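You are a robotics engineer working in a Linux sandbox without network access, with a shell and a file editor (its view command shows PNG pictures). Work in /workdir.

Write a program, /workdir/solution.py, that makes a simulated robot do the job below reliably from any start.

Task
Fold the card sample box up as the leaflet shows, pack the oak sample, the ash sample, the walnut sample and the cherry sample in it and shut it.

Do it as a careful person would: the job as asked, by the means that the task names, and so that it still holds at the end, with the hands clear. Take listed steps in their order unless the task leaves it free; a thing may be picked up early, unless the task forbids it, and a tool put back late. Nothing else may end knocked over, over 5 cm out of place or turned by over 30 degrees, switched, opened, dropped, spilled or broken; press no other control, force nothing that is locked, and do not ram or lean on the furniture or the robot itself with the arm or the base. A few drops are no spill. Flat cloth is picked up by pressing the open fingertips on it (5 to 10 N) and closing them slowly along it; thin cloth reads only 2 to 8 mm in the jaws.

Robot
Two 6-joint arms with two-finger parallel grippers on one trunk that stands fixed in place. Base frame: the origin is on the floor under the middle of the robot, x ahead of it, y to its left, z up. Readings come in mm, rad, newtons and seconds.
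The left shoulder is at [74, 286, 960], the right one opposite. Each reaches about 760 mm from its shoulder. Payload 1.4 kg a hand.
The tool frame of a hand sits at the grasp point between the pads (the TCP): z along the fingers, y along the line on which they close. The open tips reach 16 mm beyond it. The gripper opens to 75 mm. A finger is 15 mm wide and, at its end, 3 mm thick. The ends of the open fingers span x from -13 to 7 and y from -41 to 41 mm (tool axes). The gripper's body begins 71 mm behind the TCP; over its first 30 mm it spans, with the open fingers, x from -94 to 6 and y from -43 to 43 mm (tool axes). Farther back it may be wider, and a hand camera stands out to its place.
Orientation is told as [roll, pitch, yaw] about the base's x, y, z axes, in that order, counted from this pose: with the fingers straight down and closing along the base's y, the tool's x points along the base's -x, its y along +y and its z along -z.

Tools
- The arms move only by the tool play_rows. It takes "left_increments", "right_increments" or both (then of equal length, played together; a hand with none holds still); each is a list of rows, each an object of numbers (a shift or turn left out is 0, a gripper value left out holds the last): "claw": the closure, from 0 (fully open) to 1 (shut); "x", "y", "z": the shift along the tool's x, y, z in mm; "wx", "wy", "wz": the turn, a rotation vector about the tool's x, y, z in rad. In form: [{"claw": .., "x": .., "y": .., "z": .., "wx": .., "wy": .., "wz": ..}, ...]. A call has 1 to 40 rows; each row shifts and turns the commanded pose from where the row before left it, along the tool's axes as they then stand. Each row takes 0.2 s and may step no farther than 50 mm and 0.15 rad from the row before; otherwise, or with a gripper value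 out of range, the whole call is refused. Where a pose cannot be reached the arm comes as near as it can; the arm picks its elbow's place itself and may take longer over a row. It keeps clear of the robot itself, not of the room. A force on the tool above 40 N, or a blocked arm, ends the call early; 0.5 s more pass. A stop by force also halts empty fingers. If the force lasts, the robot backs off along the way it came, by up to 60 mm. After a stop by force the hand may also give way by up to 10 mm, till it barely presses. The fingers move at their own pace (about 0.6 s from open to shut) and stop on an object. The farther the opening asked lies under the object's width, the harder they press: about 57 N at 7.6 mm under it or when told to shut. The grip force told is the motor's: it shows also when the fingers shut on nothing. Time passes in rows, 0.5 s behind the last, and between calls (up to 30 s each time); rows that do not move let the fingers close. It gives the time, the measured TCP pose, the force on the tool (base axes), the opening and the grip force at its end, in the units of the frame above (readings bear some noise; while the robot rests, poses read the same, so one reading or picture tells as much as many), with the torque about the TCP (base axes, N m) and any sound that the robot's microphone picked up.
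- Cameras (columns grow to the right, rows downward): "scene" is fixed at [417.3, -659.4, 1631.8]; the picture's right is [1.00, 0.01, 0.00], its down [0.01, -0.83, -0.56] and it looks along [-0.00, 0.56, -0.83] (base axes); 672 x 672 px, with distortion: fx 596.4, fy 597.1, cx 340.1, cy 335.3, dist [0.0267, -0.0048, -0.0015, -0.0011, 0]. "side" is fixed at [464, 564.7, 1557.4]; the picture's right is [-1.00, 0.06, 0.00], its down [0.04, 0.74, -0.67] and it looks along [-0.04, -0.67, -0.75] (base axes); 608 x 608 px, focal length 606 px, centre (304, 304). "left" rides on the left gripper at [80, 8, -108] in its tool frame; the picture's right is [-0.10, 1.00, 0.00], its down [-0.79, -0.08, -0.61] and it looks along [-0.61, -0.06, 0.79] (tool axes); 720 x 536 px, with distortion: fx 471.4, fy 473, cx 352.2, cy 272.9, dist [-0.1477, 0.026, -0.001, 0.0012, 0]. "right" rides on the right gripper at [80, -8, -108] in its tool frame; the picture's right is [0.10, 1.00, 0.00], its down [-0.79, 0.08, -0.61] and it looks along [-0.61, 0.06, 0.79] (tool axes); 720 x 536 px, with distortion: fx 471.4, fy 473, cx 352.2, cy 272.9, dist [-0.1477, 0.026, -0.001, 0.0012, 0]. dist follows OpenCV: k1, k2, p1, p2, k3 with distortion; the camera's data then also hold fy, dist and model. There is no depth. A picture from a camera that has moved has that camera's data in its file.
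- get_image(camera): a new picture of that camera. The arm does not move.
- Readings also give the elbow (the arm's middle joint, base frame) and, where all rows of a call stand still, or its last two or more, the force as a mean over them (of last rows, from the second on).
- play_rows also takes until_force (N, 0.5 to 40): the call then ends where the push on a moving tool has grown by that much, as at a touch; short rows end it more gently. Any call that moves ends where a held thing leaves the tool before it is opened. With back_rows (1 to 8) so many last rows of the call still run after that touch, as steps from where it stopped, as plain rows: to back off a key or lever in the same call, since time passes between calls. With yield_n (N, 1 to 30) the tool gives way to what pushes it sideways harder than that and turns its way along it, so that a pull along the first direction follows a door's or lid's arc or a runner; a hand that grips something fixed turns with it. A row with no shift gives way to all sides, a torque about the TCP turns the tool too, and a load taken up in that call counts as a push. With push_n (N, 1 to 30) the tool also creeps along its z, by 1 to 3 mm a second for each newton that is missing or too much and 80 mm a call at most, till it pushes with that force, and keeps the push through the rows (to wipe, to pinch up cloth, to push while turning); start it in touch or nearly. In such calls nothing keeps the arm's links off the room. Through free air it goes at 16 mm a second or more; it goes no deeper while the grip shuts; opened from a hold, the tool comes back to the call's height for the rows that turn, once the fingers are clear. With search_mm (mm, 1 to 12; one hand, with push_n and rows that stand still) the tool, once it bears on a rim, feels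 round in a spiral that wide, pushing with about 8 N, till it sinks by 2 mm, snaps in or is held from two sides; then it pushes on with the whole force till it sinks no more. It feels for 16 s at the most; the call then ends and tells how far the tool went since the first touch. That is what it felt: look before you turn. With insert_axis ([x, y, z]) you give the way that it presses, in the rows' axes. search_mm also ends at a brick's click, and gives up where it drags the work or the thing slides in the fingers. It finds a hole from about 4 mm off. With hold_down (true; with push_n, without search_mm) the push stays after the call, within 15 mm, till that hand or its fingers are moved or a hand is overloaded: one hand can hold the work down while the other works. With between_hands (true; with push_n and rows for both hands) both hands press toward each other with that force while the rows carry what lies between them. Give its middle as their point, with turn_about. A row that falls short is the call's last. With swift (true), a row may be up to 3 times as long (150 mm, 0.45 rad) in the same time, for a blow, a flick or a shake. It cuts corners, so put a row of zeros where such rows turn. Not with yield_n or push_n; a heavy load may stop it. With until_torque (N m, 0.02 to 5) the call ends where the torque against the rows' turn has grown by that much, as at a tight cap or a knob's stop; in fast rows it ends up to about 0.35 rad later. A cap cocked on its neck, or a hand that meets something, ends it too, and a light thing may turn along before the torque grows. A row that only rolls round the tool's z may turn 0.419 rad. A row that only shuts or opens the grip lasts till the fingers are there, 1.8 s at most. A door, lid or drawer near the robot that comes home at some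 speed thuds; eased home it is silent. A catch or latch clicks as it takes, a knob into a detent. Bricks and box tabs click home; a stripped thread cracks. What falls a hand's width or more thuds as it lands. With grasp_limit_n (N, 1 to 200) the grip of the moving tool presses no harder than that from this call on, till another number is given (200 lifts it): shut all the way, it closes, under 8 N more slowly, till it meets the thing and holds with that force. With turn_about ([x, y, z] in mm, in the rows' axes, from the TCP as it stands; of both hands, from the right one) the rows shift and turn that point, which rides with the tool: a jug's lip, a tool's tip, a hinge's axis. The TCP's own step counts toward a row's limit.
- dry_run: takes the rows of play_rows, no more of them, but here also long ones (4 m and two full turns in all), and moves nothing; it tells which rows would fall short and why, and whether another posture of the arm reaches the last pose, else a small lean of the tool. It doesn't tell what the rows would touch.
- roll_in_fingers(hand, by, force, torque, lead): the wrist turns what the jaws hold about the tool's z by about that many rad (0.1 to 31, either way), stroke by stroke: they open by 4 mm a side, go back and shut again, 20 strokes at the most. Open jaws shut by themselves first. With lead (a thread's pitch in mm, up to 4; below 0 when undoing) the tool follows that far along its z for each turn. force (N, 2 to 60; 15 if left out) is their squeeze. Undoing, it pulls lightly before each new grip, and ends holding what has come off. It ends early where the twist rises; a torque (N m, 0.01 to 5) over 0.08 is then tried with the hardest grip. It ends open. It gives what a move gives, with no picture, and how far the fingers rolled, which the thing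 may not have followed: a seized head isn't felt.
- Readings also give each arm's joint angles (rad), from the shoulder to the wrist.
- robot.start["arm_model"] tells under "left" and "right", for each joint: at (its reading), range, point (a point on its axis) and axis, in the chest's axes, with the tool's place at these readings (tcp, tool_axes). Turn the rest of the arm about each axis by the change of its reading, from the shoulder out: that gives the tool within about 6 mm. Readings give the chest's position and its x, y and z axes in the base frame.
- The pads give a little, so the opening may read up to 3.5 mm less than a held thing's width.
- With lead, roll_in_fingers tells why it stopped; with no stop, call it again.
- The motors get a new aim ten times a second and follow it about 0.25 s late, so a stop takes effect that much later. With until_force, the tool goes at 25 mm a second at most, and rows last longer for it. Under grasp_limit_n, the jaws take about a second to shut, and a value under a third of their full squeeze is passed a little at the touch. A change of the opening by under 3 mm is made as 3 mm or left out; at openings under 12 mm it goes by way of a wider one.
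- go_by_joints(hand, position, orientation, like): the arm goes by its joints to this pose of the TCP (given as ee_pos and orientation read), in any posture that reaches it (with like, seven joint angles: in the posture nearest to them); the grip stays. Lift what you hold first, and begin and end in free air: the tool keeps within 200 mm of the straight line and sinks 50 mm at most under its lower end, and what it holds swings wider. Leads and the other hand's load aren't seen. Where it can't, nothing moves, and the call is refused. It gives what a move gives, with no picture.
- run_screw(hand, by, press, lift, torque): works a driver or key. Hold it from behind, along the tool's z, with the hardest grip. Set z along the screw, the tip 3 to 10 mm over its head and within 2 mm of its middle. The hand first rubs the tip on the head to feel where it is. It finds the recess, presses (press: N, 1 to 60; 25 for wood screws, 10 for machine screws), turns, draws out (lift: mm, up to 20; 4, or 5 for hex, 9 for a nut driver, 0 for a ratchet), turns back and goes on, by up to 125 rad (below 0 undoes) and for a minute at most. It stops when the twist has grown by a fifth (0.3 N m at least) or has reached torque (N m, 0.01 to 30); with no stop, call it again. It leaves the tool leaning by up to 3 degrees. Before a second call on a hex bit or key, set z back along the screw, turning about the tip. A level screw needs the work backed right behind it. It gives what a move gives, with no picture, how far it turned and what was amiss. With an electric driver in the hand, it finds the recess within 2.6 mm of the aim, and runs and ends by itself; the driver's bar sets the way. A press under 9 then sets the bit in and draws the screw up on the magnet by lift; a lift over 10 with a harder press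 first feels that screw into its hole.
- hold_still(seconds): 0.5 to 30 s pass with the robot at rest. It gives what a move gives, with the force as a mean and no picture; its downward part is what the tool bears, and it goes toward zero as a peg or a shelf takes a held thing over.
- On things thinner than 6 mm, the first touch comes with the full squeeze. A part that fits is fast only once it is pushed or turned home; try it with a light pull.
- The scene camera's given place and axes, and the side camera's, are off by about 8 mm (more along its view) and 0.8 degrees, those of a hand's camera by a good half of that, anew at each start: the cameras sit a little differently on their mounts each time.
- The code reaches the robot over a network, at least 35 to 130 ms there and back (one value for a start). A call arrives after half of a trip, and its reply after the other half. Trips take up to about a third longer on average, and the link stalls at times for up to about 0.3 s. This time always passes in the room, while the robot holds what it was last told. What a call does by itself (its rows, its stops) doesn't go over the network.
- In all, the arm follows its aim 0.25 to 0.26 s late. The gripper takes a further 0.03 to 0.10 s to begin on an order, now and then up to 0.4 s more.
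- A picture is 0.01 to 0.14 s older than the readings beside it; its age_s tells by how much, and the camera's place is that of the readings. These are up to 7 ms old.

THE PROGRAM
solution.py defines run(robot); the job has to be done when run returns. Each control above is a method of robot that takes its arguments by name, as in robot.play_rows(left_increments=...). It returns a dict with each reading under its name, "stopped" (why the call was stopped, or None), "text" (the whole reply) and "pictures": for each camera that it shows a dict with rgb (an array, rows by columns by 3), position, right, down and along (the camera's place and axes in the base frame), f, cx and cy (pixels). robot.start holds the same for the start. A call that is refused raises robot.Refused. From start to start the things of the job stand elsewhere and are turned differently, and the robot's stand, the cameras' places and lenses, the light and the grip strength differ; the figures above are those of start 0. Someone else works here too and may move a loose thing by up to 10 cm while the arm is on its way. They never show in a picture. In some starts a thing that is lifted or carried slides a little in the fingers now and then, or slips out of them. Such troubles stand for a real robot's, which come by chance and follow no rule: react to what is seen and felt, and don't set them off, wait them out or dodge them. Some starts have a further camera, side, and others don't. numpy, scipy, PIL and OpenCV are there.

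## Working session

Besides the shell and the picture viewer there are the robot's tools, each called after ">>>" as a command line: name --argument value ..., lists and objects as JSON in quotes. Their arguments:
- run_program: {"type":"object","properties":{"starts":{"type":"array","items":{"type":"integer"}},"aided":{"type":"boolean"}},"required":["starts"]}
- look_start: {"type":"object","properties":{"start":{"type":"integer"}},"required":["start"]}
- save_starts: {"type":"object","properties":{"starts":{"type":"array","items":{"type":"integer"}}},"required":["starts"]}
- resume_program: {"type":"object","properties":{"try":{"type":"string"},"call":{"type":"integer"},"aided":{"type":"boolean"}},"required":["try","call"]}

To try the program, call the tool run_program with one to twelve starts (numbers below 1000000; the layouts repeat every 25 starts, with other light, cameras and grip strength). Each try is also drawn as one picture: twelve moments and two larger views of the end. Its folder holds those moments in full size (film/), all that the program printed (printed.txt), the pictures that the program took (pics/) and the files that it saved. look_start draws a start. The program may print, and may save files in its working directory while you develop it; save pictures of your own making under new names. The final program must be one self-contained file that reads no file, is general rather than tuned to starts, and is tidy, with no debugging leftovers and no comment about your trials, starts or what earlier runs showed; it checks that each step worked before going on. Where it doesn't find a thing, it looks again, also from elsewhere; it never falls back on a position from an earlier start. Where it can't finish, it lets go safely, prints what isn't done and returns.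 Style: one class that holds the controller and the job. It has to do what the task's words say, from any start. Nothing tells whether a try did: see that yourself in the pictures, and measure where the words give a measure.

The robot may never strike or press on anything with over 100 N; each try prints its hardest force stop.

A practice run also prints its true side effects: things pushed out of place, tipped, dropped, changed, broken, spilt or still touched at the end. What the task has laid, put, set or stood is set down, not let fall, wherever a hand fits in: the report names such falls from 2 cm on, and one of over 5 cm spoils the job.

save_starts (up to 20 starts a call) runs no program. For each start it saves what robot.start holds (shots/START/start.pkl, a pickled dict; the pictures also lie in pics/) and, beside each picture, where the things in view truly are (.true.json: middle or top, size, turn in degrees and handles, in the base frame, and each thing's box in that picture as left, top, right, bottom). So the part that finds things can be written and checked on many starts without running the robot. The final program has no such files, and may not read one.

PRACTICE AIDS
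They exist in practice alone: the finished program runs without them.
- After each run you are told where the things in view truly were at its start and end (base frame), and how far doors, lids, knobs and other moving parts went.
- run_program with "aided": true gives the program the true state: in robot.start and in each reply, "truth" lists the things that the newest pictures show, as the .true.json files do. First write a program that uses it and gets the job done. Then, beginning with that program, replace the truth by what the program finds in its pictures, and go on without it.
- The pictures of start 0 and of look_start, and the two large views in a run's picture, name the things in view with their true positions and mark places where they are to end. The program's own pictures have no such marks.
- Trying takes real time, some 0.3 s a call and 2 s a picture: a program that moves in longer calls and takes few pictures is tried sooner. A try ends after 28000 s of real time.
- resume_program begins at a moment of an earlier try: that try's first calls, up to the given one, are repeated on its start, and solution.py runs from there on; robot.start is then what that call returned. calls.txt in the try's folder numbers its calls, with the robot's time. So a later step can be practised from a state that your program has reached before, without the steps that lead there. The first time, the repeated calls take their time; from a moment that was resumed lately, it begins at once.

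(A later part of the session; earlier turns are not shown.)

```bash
        """The jaws around a sample, the camera side `turn` from its label, the fingers leaning away from that."""
        side = heading(place[2] + turn)
        point = np.r_[place[:2], TABLE + 3.5 + 6 * sin(lean) + height]
        return Way(tool_pose(point, -UP * cos(lean) - side * sin(lean), side), gap)

    def choose_grasp(self, hand, place, turns, leans):
        to_shoulder = self.arms[hand].points[0] - np.r_[place[:2], TABLE]
        for lean in leans:
            for turn in sorted(turns, key=lambda turn: -heading(place[2] + turn) @ to_shoulder):
                if self.reaches(hand, self.grasp(place, turn, lean), 2):
                    return turn, lean
        return None

    def hover(self, hand, wood, turns, leans):
        """Go over a sample and follow it until it lies where it is expected; give the grasp, if one reaches."""
        for _ in range(4):
            expected = self.samples[wood]
            grasp = self.choose_grasp(hand, expected, turns, leans)
            if grasp is None:
                break
            self.travel(hand, self.grasp(expected, *grasp, 80, 75))
            score, place = self.spot(self.photo(hand), wood, expected[:2])
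            if score < 0.74:
                self.find_samples([wood])
                continue
            self.samples[wood] = place
            if size(place[:2] - expected[:2]) < 20 and abs(wrap(place[2] - expected[2])) < 15:
                return grasp
        return None

    def transfer(self, hand, wood, grasp, goal, floor=0):
        """Take a sample and set it down with the camera side as `goal` says; tell whether it got there."""
        place, (turn, lean) = self.samples[wood], grasp
        width, goal = SAMPLE[0 if turn % 180 else 1], goal - (0, 0, turn)

        def grips():
            return abs(self.read_gap(hand) - width) < 6

        self.move({hand: self.grasp(place, *grasp, 28, 75)})
        self.servo({hand: self.grasp(place, *grasp, 0, 75)}, step=14)
        self.move({hand: [self.grasp(place, *grasp, 0, 0)] * 6}, grasp_limit_n=200)
        self.way_back[hand] = self.grasp(place, *grasp)
        if grips():
            self.move({hand: self.grasp(place, *grasp, 35)}, step=12)
        if grips():
            self.travel(hand, self.grasp(goal, *grasp, floor + 28))
        if not grips():
            raise RuntimeError(f'the {wood} sample is not in the jaws')
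        self.servo({hand: self.grasp(goal, *grasp, floor + 24)})
        self.servo({hand: self.grasp(goal, *grasp, floor)}, step=8, settle=1)
        arrived, gap = grips(), width + (6 if floor else 16)
        del self.way_back[hand]
        self.move({hand: [self.grasp(goal, *grasp, floor, gap)] * 3 + [self.grasp(goal, *grasp, 75, gap)]})
        self.samples[wood] = goal
        return arrived

    def room_at(self, point, places):
        """How far a point is from the ground that the box covers on its way through these places."""
        hull = cv2.convexHull(np.float32(np.concatenate([self.corners(place)[:, :2] for place in places])))
        return -cv2.pointPolygonTest(hull, tuple(map(float, point[:2])), True)

    def sweep(self):
        return [self.toward_home(part) for part in (0, 0.5, 1)]

    def set_aside(self, hand, wood):
        """Move a sample to a free spot near this hand's shoulder, clear of the box and of its working place."""
        grasp = self.hover(hand, wood, (0, 90, 180, 270), range(6, 43, 6))
        if grasp is None:
            raise RuntimeError(f'the {wood} sample is out of reach')
        shoulder, sweep = self.arms[hand].points[0], self.sweep()
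        others = np.array([place[:2] for other, place in self.samples.items() if other != wood])
        middle = np.array([420, 1.3 * shoulder[1]])
        for spot in sorted(self.grid(middle, (90, 120), 15)[..., :2].reshape(-1, 2), key=lambda spot: size(spot - middle)):
            goal = np.r_[spot, np.degrees(np.arctan2(*(shoulder[:2] - spot)[::-1]))]
            if (spot[0] > self.table_edge + 55 and size(others - spot).min() > 100 and self.room_at(spot, sweep) > 75
                    and self.reaches(hand, self.grasp(goal, 0, grasp[1]), 2)):
                self.transfer(hand, wood, grasp, goal)
                return
        raise RuntimeError(f'there is no free spot for the {wood} sample')

    def hand_for(self, wood):
        """Each hand sees to the two samples on its own side."""
        return 'left' if sorted(self.samples, key=lambda other: self.samples[other][1]).index(wood) > 1 else 'right'

    def make_room(self, wood):
        hand = self.hand_for(wood)

        def clear():
            place = self.samples[wood]
            return self.room_at(place, self.sweep()) > 45 and self.room_at(place, [self.home]) > 65

        def check():
            self.find_samples([wood])

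        self.step(f'moving the {wood} sample out of the way', clear, lambda _: self.set_aside(hand, wood), check)

    def pack(self, hand, wood, u):
        """Set a sample on the floor of the box, its long side across, in this hand's half."""
        v, lean = (-23, 8) if hand == self.front else (30, 18)

        def slot():
            return np.r_[carry(self.box_frame(), (u, v, 0))[:2], self.place[2] + 90 * self.mirror]

        def put_in(_):
            grasp = self.hover(hand, wood, (0, 180), [lean])
            if grasp is None:
                self.set_aside(hand, wood)
            else:
                self.transfer(hand, wood, grasp, slot(), CARD)

        def check():
            if size(self.samples[wood][:2] - slot()[:2]) < 10:
                score, place = self.spot(self.photo(hand), wood, slot()[:2], 18, CARD + SAMPLE[2])
                print('in box', wood, score, place - slot() if place is not None else None)
                self.packed.add(wood)
            else:
                self.find_samples([wood])
            self.look()

        self.step(f'packing the {wood} sample', lambda: wood in self.packed, put_in, check, tries=6)
E
cat > src/8_fold.py <<'E'

    # ------------------------------------------------------------------ sliding the box

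    def toward_home(self, part):
        change = self.home - self.place
        return self.place + part * np.r_[change[:2], wrap(change[2])]

    def fingertip(self, hand, point, force=ZERO, free=()):
        """The shut fingers on a point of the base frame, leaning outward as far as the reach demands."""
        outward = (point - self.arms[hand].points[0]) * (1, 1, 0)
        lean = np.clip((size(outward) - 370) / 4.5, 0, 40)
        return Way(tool_pose(point, unit(outward) * sin(lean) - UP * cos(lean), -outward), 0, force, TIP, free)

    def pin_point(self, hand, panel_points):
        """The first of these points that lies flat on the table and within reach, here and at the working place."""
        frames = panel_frames(self.angles)
        for name, u, v in panel_points:
            ends = [carry(self.box_frame(place), (u, v, CARD)) for place in (self.place, self.home)]
            if frames[name][2, 2] > cos(5) and all(
                    end[0] > self.table_edge + 25 and self.reaches(hand, self.fingertip(hand, end)) for end in ends):
                return np.array([u, v, CARD])
        raise RuntimeError(f'the {hand} hand cannot pin the box')

    def slide(self, _):
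        """Pin the box near both ends with the fingertips and draw it toward its working place."""
        points = {self.front: self.pin_point(self.front, PINS[0]), self.rear: self.pin_point(self.rear, PINS[1])}

        def pin(hand, part, height=0, push=0, pull=0):
            start, point, end = (carry(self.box_frame(self.toward_home(share)), points[hand]) for share in (0, part, 1))
            return self.fingertip(hand, point + height * UP, pull * unit(end - start) - push * UP, [UP] if push else [])

        for hand in points:
            self.travel(hand, pin(hand, 0, 70))
        self.move({hand: pin(hand, 0, 8) for hand in points})
        self.servo({hand: pin(hand, 0, 0, 10) for hand in points}, settle=0)
        self.servo({hand: [pin(hand, part, 0, 10, 4) for part in np.linspace(0, 1, 4)] for hand in points}, step=10)
        self.move({hand: [pin(hand, 1, 0, 10), pin(hand, 1), pin(hand, 1, 70)] for hand in points}, step=15)
        self.place = self.toward_home(1)

    def bring_home(self, tolerance):
        """Slide the box to its working place if it is off by more than this (x, y, heading)."""
        def there():
            return (abs(self.toward_home(1) - self.place) < tolerance).all()

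        doing = self.doing
        self.step('sliding the box to its working place', there, self.slide, self.look, tries=7)
        self.doing = doing

    # ------------------------------------------------------------------ folding

    def hold(self, hand, stance, force):
        """Pin the box to the table with the shut fingers at (u, v, lean along u, lean along v, camera side)."""
        def pin(height, push=0):
            return self.stance(*stance[:2], CARD + height, *stance[2:], gap=0, force=-push * UP, free=[UP] if push else [])

        self.travel(hand, pin(80))
        self.move({hand: pin(8)})
        self.move({hand: pin(0, force)}, step=4)
        way = pin(0, force)
        way.pose[:3, 3] += carry(self.true_pose(hand), TIP) - tip_of(way)
        self.holder, self.held = hand, way
        self.arms[hand].way = way

    def let_go(self, hand):
        """Take the working hand away, and then the one that holds the box."""
        self.retire(hand)
        self.move({self.holder: [raised(self.held), raised(self.held, 80)]})
        self.holder = None

    def push(self, hand, ways, **options):
        """Work along the way points while the holding hand leans against the push."""
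        counter = [self.held._replace(force=self.held.force - 0.8 * way.force * (1, 1, 0)) for way in ways]
        self.servo({hand: ways, self.holder: counter}, blind=self.holder, **options)

    def pinch(self, hand, name, top):
        """Break a crease with one hand: one tip bears on the card behind it, the other pad lifts the edge."""
        hinge, outward, length, side = FLAPS[name]
        behind = 67 - length

        def jaws(angle, gap=None, push=0, order=None, height=0, share=1):
            span = np.array([behind + length * cos(angle), length * sin(angle) - CARD])
            way = self.way(np.r_[hinge, CARD + height] - behind * outward, outward * span[1] - UP * span[0], side,
                           gap or size(span), pad=-outward)
            return Way(way.pose, order, -push * UP, way.at * (1, share, 1))

        self.travel(hand, jaws(0, 75, 0, 75, 60))
        self.move({hand: jaws(0, 75, 0, 75, 8)}, grasp_limit_n=200)
        self.move({hand: jaws(0, 75, 10, share=0)}, step=4)
        self.move({hand: jaws(0, 75, 27, share=0.65)})
        self.move({hand: [jaws(0, None, 27, 0, share=0.65)] * 6}, grasp_limit_n=16)
        for angle in np.linspace(0, top, top // 7 + 1)[1:]:
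            self.move({hand: jaws(angle, None, 27)}, turn=0.025)
        self.move({hand: [jaws(top, None, 27, 75)] + [jaws(top, 75, 27, 75)] * 2
                   + [jaws(top, 75, 0, 75), jaws(top, 75, 0, 75, 30), jaws(0, 75, 0, 75, 90)]})

    def fold(self, hand, name, along, top, tilt=0, overlap=10, last_force=8):
        """Take a raised edge on the outer pad of the open jaws and push it over to the angle `top`."""
        hinge, outward, length, side = FLAPS[name]
        hinge = np.r_[hinge, CARD / 2] + along * V

        def radial(angle):
            return outward * cos(angle) + UP * sin(angle)

        def pad(point, angle, force=ZERO):
            lean, down = np.interp(angle, [20, 90], [tilt / 3, tilt]), radial(-95.5)
            return self.way(np.r_[point[:2], max(point[2], 3)], down * cos(lean) - side * sin(lean),
                            side * cos(lean) + down * sin(lean), 75, force, outward)

        def on_edge(angle, clearance=0):
            return hinge + length * radial(angle) - 1.5 * radial(angle + 90) - overlap * UP + clearance * outward

        def on_face(angle, clearance):
            return hinge + (length - overlap) * radial(angle) - clearance * radial(angle + 90)

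        def pushing(angle):
            if angle < 83:
                lift, inward = np.interp(angle, [20, 45], [1.5, 0]), np.interp(angle, [30, 60], [5, 3.5])
                return pad(on_edge(angle), angle, lift * UP - inward * outward)
            force = np.interp(angle, [135, 150], [3.5, last_force]) * radial(angle + 90)
            return pad(on_face(angle, np.interp(angle, [100, 170], [1.5, 2])), angle, force)

        start = np.clip(self.angles[name] - 4, 16, 80)
        self.travel(hand, raised(pad(on_edge(start, 9), start), 65))
        self.move({hand: raised(pad(on_edge(start, 9), start), 8)})
        self.servo({hand: pad(on_edge(start, 8), start)})
        self.push(hand, [pushing(angle) for angle in np.linspace(start, top, int((top - start) / 8) + 1)], step=9)
        back = [pad(on_face(angle, 4), 90) for angle in np.linspace(top - 20, min(105, 0.57 * top + 12), 3)]
        clear = pad(hinge + outward * (22 + max(0, length * cos(top / 2) - 10)) + UP * (length - 6), 90)
        self.move({hand: back + [clear, raised(clear, 25)]})
        self.let_go(hand)

    def touch(self, name, angles, point, lean, force=0, clearance=0):
        """The shut fingers against the outer face of a panel, their tip at this point of it."""
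        panel = panel_frames(angles)[name]
        way = self.stance(*carry(panel, (*point, 0)), *lean, gap=0, force=force * panel[:3, 2])
        panel = self.box_frame() @ panel
        edges = carry(invert(panel) @ way.pose, FINGER_EDGES)
        outline = np.float32(PANELS[name].outline)
        facing = [cv2.pointPolygonTest(outline, (float(u), float(v)), True) > -1 for u, v, _ in edges]
        way.pose[:3, 3] -= (edges[facing, 2].max() + clearance) * panel[:3, 2]
        return way

    def fold_side(self, sign, top):
        self.hold(self.rear, (-42, 20, 0.12, -0.92, 135) if sign > 0 else (20, 55, 0.29, -0.7, 198), 19)
        self.fold(self.front, SIDES[sign] + ' side', 0 if sign > 0 else -6, top, -29 * sign)

    def hold_for_ears(self, end):
        """Hold the base from the other end; give the hand that works at this one."""
        if end == 'back':
            self.hold(self.front, (-10, -46, 0.16, 0.43, 226), 12)
            return self.rear
        self.hold(self.rear, (4, 42, 0.11, -0.45, 172), 12)
        return self.front

    def fold_ear(self, sign, end, top):
        side, ear = f'{SIDES[sign]} side', f'{SIDES[sign]} {end} ear'
        point, start = (119 * sign, 113 if end == 'back' else -113), min(self.angles[ear], 75)

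        def finger(angle, force=0, clearance=0):
            angles = {side: np.interp(angle, [110, 150], [self.angles[side], min(self.angles[side], 79)]), ear: angle}
            return self.touch(ear, angles, point, EAR_LEANS[ear], force, clearance)

        hand, first = self.hold_for_ears(end), finger(start - 8, 0, 4)
        self.travel(hand, raised(first, 60))
        self.move({hand: raised(first, 25)})
        self.servo({hand: first}, step=13)
        angles = np.linspace(start + 5, top, int((top - start) / 14) + 1)
        self.push(hand, [finger(angle, min(1, (angle - start) / 30)) for angle in angles], step=12)
        last = finger(65, 0, 4)
        self.move({hand: [finger(angle, 0, 2) for angle in np.linspace(top - 20, 70, 4)] + [last, raised(last, 55)]})
        self.let_go(hand)

    def right_side(self, sign, top):
        """Push a side that the ears have tilted outward upright again."""
        side, start = SIDES[sign] + ' side', self.angles[SIDES[sign] + ' side']

        def finger(angle, force=0):
            return self.touch(side, {side: angle}, (124 * sign, -45), EAR_LEANS[SIDES[sign] + ' front ear'], force)

        hand = self.hold_for_ears('front')
        self.travel(hand, raised(finger(start - 14), 55))
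        self.move({hand: finger(start - 14)})
        self.push(hand, [finger(start), finger(top, 2)])
        self.move({hand: [finger(75), raised(finger(75), 55)]})
        self.let_go(hand)

    def rolled(self):
        return sum(self.angles[name] for name in ROLL)

    def roll_angles(self, total, totals, walls):
        """How a total bend is shared by the front wall, its top and the inner wall."""
        wall = np.interp(total, totals, walls)
        top = max(self.angles['wall top'], np.interp(total, [22, 56, 160, 210, 240], [0, 7, 9, 16, 22]))
        return dict(zip(ROLL, (wall, top, total - wall - top)))

    def hook(self, u, angles, lean, gap, force):
        """The open jaws astride the front wall, the inner tip on the inner wall."""
        panel = panel_frames(angles)['inner wall']
        return self.way(carry(panel, (u, -162, 0)), V * sin(lean) - UP * cos(lean), -U, gap, force * panel[:3, 2], V)

    def raise_front(self, _):
        """Get under the inner wall's edge and carry it up and over; the front wall rises behind it."""
        def angles(total):
            return self.roll_angles(total, [22, 65, 108, 155, 180], [0, 22, 58, 87, 91])

        hand, lean = self.front, V * sin(40) - UP * cos(40)
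        _, v, z = carry(panel_frames(self.angles)['inner wall'], (0, -177.4, 0))
        outside, under = (self.way((0, v + shift, max(4, z - 14)), lean, gap=0) for shift in (-10, 3))
        lifting = [self.touch('inner wall', angles(total), (0, -167), (0, np.interp(total, [60, 110], [0.84, 0.58]), 180), 1.5)
                   for total in (45, 60, 75, 90, 100) if total > self.rolled()]
        rolling = [self.hook(0, angles(total), np.interp(total, [110, 180, 210, 240], [30, 27, 15, 0]),
                             np.interp(total, [100, 120, 180, 210, 240], [20, 46, 44, 39, 28]), 2)
                   for total in range(110, 221, 10)]
        self.hold(self.rear, (-10, 50, 0.11, -0.6, 172), 14)
        self.travel(hand, raised(outside, 70))
        self.move({hand: raised(outside, 12)}, grasp_limit_n=200)
        self.servo({hand: outside})
        self.push(hand, [under] + [at_least(way, TABLE + 4)._replace(force=way.force) for way in lifting] + rolling,
                  step=12, settle=0, limit=6)
        self.move({hand: [raised(way) for way in rolling[:-8:-2]] + [raised(rolling[-7], 50)]})
        self.let_go(hand)

    def lock_front(self, attempt):
        """Roll the inner wall in, lay the palm on the fold, and work the jaws until the tabs drop into their slots."""
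        hand, u, start, wall = self.front, -68, min(self.rolled(), 160), min(self.angles['front wall'], 80)

        def hooking(total, force=0):
            angles = self.roll_angles(total, [start - 14, start, 180, 210], [wall - 13, wall, 86, 89])
            lean, panels = np.interp(total, [180, 210, 240], [30, 17, 3]), panel_frames(angles)
            span = carry(panels['inner wall'], (u, -163, 0)) - carry(panels['front wall'], (u, -100, -1))
            normal = panels['front wall'][:3, 2]
            gap = np.clip(span @ normal / ((V * cos(lean) + UP * sin(lean)) @ normal), 12, 69)
            return self.hook(u, angles, lean, gap + np.interp(total, [150, 180], [6, 0]), force)

        def palm(tilt, v, z, gap, push=0):
            way = self.way((u, v, z), -UP * cos(tilt) - U * sin(tilt), gap=gap)
            return Way(way.pose, gap, -push * UP, PALM, [UP]) if push else way

        self.hold(self.rear, (-10, 50, 0.11, -0.6, 172), 14)
        self.travel(hand, raised(hooking(start - 14), 40))
        self.move({hand: hooking(start - 14)}, grasp_limit_n=200)
        self.push(hand, [hooking(total, np.interp(total, [130, 180], [1, 4])) for total in np.linspace(start - 4, 230, 11)],
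                  step=12, settle=0, limit=6)
        self.push(hand, [palm(12, -67, 30, 26), palm(22, -67, 28, 26), palm(29, -67, 26, 26)], limit=6)
        self.move({hand: [palm(29, -67, 25, 26, 24)] * 2})
        for gap in (16, 7, 14, 18) + (5, 15) * (4 + attempt) + (3,):
            self.move({hand: [palm(29, -73.2 + (gap - 9) / 3.5, 24, gap, 24)] * 4})
        self.move({hand: [palm(29, -73, 24, 40, 24)] * 3 + [palm(29, -73, 26, 40), palm(20, -73, 80, 40)]})
        self.let_go(hand)

    def fold_wing(self, sign, top):
        self.hold(self.front, (-33, 147, 0.17, 0.4, 137) if sign > 0 else (45, 172, 0.35, 0.71, 189), 21)
        self.fold(self.rear, SIDES[sign] + ' wing', 24, top, 29, 8, 4)

    def fold_flap(self, top):
        self.hold(self.front, (0, 20, 0.1, 0.3, 180), 17)
        self.fold(self.rear, 'flap', 0, top, 0, 8)

    def break_back(self, attempt):
        """Take the flap in the jaws and swing the lid up, pulling it straight, so that only the back wall's crease gives."""
        hand, top = self.rear, 60 + 4 * attempt

        def jaws(angle, gap=None, force=0, out=13):
            flap = np.interp(angle, [0, 60], [self.angles['flap'] + 3, 35])
            panel, radial = panel_frames({'back wall': angle, 'flap': flap})['flap'], V * cos(angle) + UP * sin(angle)
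            return self.way(carry(panel, (0, 267.6 + out, CARD / 2)), -panel[:3, 1], gap=gap,
                            force=force * (1.5 * radial + np.cross(U, radial)), free=[radial] if force else [])

        self.hold(self.front, (0, 14, 0.1, 0.53, 180), 14)
        self.travel(hand, jaws(0, 26, 0, 85))
        self.move({hand: jaws(0, 26, 0, 50)})
        self.servo({hand: jaws(0, 26)}, step=13)
        self.move({hand: [jaws(0, 0)] * 4}, grasp_limit_n=12)
        self.push(hand, [jaws(angle, None, 1) for angle in np.linspace(6, top, 8)], step=16, settle=0, limit=4)
        self.move({hand: [jaws(angle) for angle in (50, 40, 30, 20)] + [jaws(20, 30)] * 3 + [jaws(20, 30, 0, 70)]})
        self.let_go(hand)

    def raise_back(self, attempt):
        """Push the lid up from under the flap's fold until the back wall stands, and ease it back."""
        hand, start, top = self.rear, max(6, self.angles['back wall'] - 4), 94 + 3 * attempt

        def finger(angle, force=0):
            lean = np.interp(angle, [20, 60], [45, 35])
            fold = carry(panel_frames({'back wall': angle, 'lid': self.angles['lid']})['lid'], (0, 268.5, 0))
            return self.finger_back(fold, -lean, 15, force * (UP * sin(lean) - V * cos(lean)), -1)

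        self.hold(self.front, (0, 14, 0.1, 0.53, 180), 14)
        self.travel(hand, self.shifted(finger(start), 35, 110))
        self.move({hand: self.shifted(finger(start), 25, 12)}, grasp_limit_n=200)
        self.servo({hand: self.shifted(finger(start), 8, 0)}, step=13)
        self.push(hand, [finger(angle, 0.8) for angle in np.linspace(start, top, 11)], step=18, settle=0, limit=4)
        last = finger(30)
        self.move({hand: [finger(angle) for angle in range(80, 29, -10)] + [self.shifted(last, 25, 0), self.shifted(last, 35, 90)]})
        self.let_go(hand)

    # ------------------------------------------------------------------ shutting

    def finger_back(self, point, lean, depth, force=ZERO, facing=1):
        """The shut fingers leaning along v, their back (toward the lid or away) on this point, `depth` from the tip."""
        way = self.way(point, V * sin(lean) - UP * cos(lean), gap=0, force=force)
        at = TIP + (0, facing * np.sign(way.pose[:3, 1] @ heading(self.place[2])) * thickness(depth), -depth)
        return way._replace(pose=way.pose @ frame(origin=TIP - at), at=at)

    def on_lid(self, total, force=0, forward=0):
        """The open jaws behind the lid: one finger's back pushes it, the other keeps the back wall from leaning out."""
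        wall = min(90, total - self.angles['lid'])
        lean = np.interp(total - wall, [0, 68, 90], [35, 32, 26])
        reach = np.interp(total, [30, 60, 90, 120, 135, 158, 180], [128, 118, 105, 90, 78, 58, 60])
        lid = self.posed(self.place, {'back wall': wall, 'lid': total - wall})['lid']
        pose, toward_lid = self.way(ZERO, -V * sin(lean) - UP * cos(lean)).pose, heading(self.place[2])
        depths = np.arange(64.0)
        back = TIP - np.outer(depths, UP) - np.outer(33 + thickness(depths), V) * np.sign(pose[:3, 1] @ toward_lid)
        pose[:3, 3] += carry(lid, (0, 124.5 + reach, 0)) - carry(pose, back[0])
        local = carry(invert(lid) @ pose, back)
        contact = np.argmax(np.where(local[:, 1] < 268.5, local[:, 2], -99))
        pose[:3, 3] -= local[contact, 2] * lid[:3, 2]
        return Way(pose, 66, force * lid[:3, 2] - forward * toward_lid, back[contact])

    def shut(self, _):
        """Lower the lid against a stop, bend the flap in by its edge, guide it past the front wall and press."""
        front, rear, start = self.front, self.rear, self.angles['back wall'] + self.angles['lid'] - 5

        def stop(v, z):
            return self.way((0, v, z), (0, 1, -1), gap=0)

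        def on_flap(angle, force=0, clearance=0):
            edge = carry(panel_frames({'back wall': 90, 'lid': 68, 'flap': angle})['flap'], (0, 308.3, 0))
            return self.finger_back(edge - clearance * V, np.interp(angle, [70, 110], [6, 24]), 11,
                                    force * (V - UP * np.interp(angle, [50, 90], [0.35, 0])))

        self.travel(front, stop(-101, 90))
        self.move({front: stop(-86, 30)}, grasp_limit_n=200)
        self.servo({front: stop(-80, 30)})
        self.travel(rear, self.shifted(self.on_lid(start), 90, 80))
        self.move({rear: [self.shifted(self.on_lid(start), distance, 0) for distance in (70, 15)]}, grasp_limit_n=200)
        self.servo({rear: [self.on_lid(total, 1) for total in np.linspace(start, 158, 10)]}, step=16, settle=0, limit=4)
        self.move({front: [stop(-125, 35), on_flap(50, 0, 30), on_flap(50, 0, 12)]})
        self.servo({front: on_flap(50, 0, 7)})
        bends = [(50, 1), (60, 2), (72, 2.5), (85, 3), (100, 3), (112, 3)]
        self.servo({front: [on_flap(*bend) for bend in bends], rear: [self.on_lid(158, 1.5, force) for _, force in bends]},
                   step=5, settle=0, limit=4)
        self.servo({front: self.finger_back((0, -57, 51), 28, 0, 3 * V),
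                    rear: [self.on_lid(total, force, 3) for total, force in ((162, 5), (166, 7), (170, 8))]},
                   step=3, settle=0, limit=4)
        self.move({front: [self.finger_back((0, v, z), 30, 0) for v, z in ((-70, 60), (-100, 75), (-160, 120))],
                   rear: self.on_lid(170, 5)})
        self.servo({rear: [self.on_lid(175, 7), self.on_lid(180, 10)]}, settle=0, limit=4)
        self.move({rear: [self.on_lid(180, 18)] * 2})
        self.move({rear: [self.shifted(self.on_lid(180), *shift) for shift in ((0, 0), (8, 10), (30, 90))]})
E
cat > src/9_job.py <<'E'

    # ------------------------------------------------------------------ the job

    def step(self, doing, done, act, check, tries=4):
        """Act and check, until the pictures show that it is done."""
        self.doing = doing
        for attempt in range(tries):
            if done():
                return
            try:
                act(attempt)
            except self.troubles as trouble:
                print(f'Stopped while {doing}: {trouble}')
                self.back_off()
            check()
        if not done():
            raise RuntimeError(f'{tries} tries did not do it')

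    def bend(self, doing, hinges, goal, act, tolerance=(14, 30, 6)):
        """A step of folding, with the box at its working place: these hinges must stay bent this far in all."""
        def fold(attempt):
            if self.angles['back wall'] < 5:
                self.bring_home(tolerance)
            act(attempt)

        self.step(doing, lambda: sum(self.angles[name] for name in hinges) >= goal, fold, lambda: self.look(hinges))

    def crease(self):
        for name, top, goal in (('far side', 48, 8), ('near side', 43, 8), ('inner wall', 64, 11),
                                ('far wing', 50, 9), ('near wing', 50, 9), ('flap', 50, 9)):
            hand = self.front if FLAPS[name].hinge[1] < 0 else self.rear
            self.bend(f'creasing the {name}', [name], goal, lambda _: self.pinch(hand, name, top),
                      (7, 20, 2.5) if 'near' in name else (14, 30, 6))

    def fold_tray(self):
        for sign, side in SIDES.items():
            self.bend(f'folding the {side} side up', [side + ' side'], 80,
                      lambda attempt: self.fold_side(sign, 155 + 4 * attempt))
        for end, goal in (('back', 78), ('front', 80)):
            for sign, side in SIDES.items():
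                self.bend(f'folding the {side} {end} ear in', [f'{side} {end} ear'], goal,
                          lambda attempt: self.fold_ear(sign, end, 158 + 4 * attempt))
        self.right_sides()
        self.bend('raising the front wall', ROLL, 105, self.raise_front)
        self.right_sides()
        self.bend('rolling the inner wall in', ROLL, 262, self.lock_front)

    def right_sides(self):
        for sign, side in SIDES.items():
            self.bend(f'setting the {side} side upright', [side + ' side'], 83,
                      lambda attempt: self.right_side(sign, 97 + 6 * attempt))

    def fold_lid(self):
        for sign, side in SIDES.items():
            self.bend(f'folding the {side} wing', [side + ' wing'], 90,
                      lambda attempt: self.fold_wing(sign, 166 + 2 * attempt))
        self.bend('folding the flap', ['flap'], 48, lambda attempt: self.fold_flap(110 + 8 * attempt))
        self.bend('creasing the back wall', ['back wall'], 5, self.break_back)
        self.bend('raising the back wall', ['back wall'], 25, self.raise_back)

    def work(self):
        self.survey()
        for wood in WOODS:
            self.make_room(wood)
        self.bring_home((10, 15, 4))
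        self.sight_blank(9, 0)
        self.crease()
        self.fold_tray()
        self.fold_lid()
        hands = {wood: self.hand_for(wood) for wood in WOODS}
        for hand in (self.front, self.rear):
            for wood, u in zip((wood for wood in WOODS if hands[wood] == hand), (38, -38)):
                self.pack(hand, wood, u)
        self.bend('shutting the box', ['back wall', 'lid'], 174, self.shut)

    def finish(self):
        """Do the job; where it cannot be done, let go and say so."""
        try:
            self.work()
        except self.troubles as trouble:
            print(f'Not finished: gave up while {self.doing} ({trouble}); this and the later steps are not done.')
            try:
                self.back_off()
            except self.troubles as further:
                print(f'The hands could not be lifted clear: {further}')
        else:
            print('The box is folded, packed and shut.')


def run(robot):
    BoxPacker(robot).finish()
E
python3 - <<'E'
s=open('/workdir/src/1_head.py').read()
s=s.replace("""
Panel = namedtuple(""","""ROLL = ['front wall', 'wall top', 'inner wall']
EAR_LEANS = {'far back ear': (0.1, -0.13, 213), 'near back ear': (0, -0.27, 207),
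             'far front ear': (0.05, 0.05, 150), 'near front ear': (0, 0.05, 125)}

# Points to slide the box by, the best first, again for the front hand and for the other.
PINS = [[('inner wall', u, -152) for u in (0, 60, -60)] + [('base', u, -40) for u in (0, 30, -30)],
        [('flap', u, 285) for u in (0, 55, -55)] + [('lid', u, v) for v in (240, 195, 150) for u in (0, 40, -40)]]

Panel = namedtuple(""",1)
s=s.replace("""def panel_frames(""","""FINGER_EDGES = np.array([(x, y * thickness(depth), TIP[2] - depth) for depth in np.arange(0, 51, 2.5)
                         for x in (6.5, -5 - 0.93 * depth) for y in (1, -1)])


def panel_frames(""",1).replace("self.holder = None","self.holder = self.held = None")
open('/workdir/src/1_head.py','w').write(s)
s=open('/workdir/src/4_calib.py').read()
s=s.replace("def register(self, view, rough):","def register(self, view):").replace("""        if rough:
            seems, _ = self.locate([view], place[:2], (72, 72), place[2] + np.arange(-9, 10, 3))
            view.pose = self.box_frame() @ invert(self.box_frame(seems)) @ view.pose
""","""        seems, _ = self.locate([view], place[:2], (72, 72), place[2] + np.arange(-9, 10, 3))
        view.pose = self.box_frame() @ invert(self.box_frame(seems)) @ view.pose
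""")
open('/workdir/src/4_calib.py','w').write(s)
E
sh build.sh; python3 -c "import final"; wc final.py
```

```text
/dev/vda        252G  2.4G   79G   3% /
631_scene.json
631_scene.png
633_scene.json
633_scene.png
None
 1472  9391 78732 final.py
```

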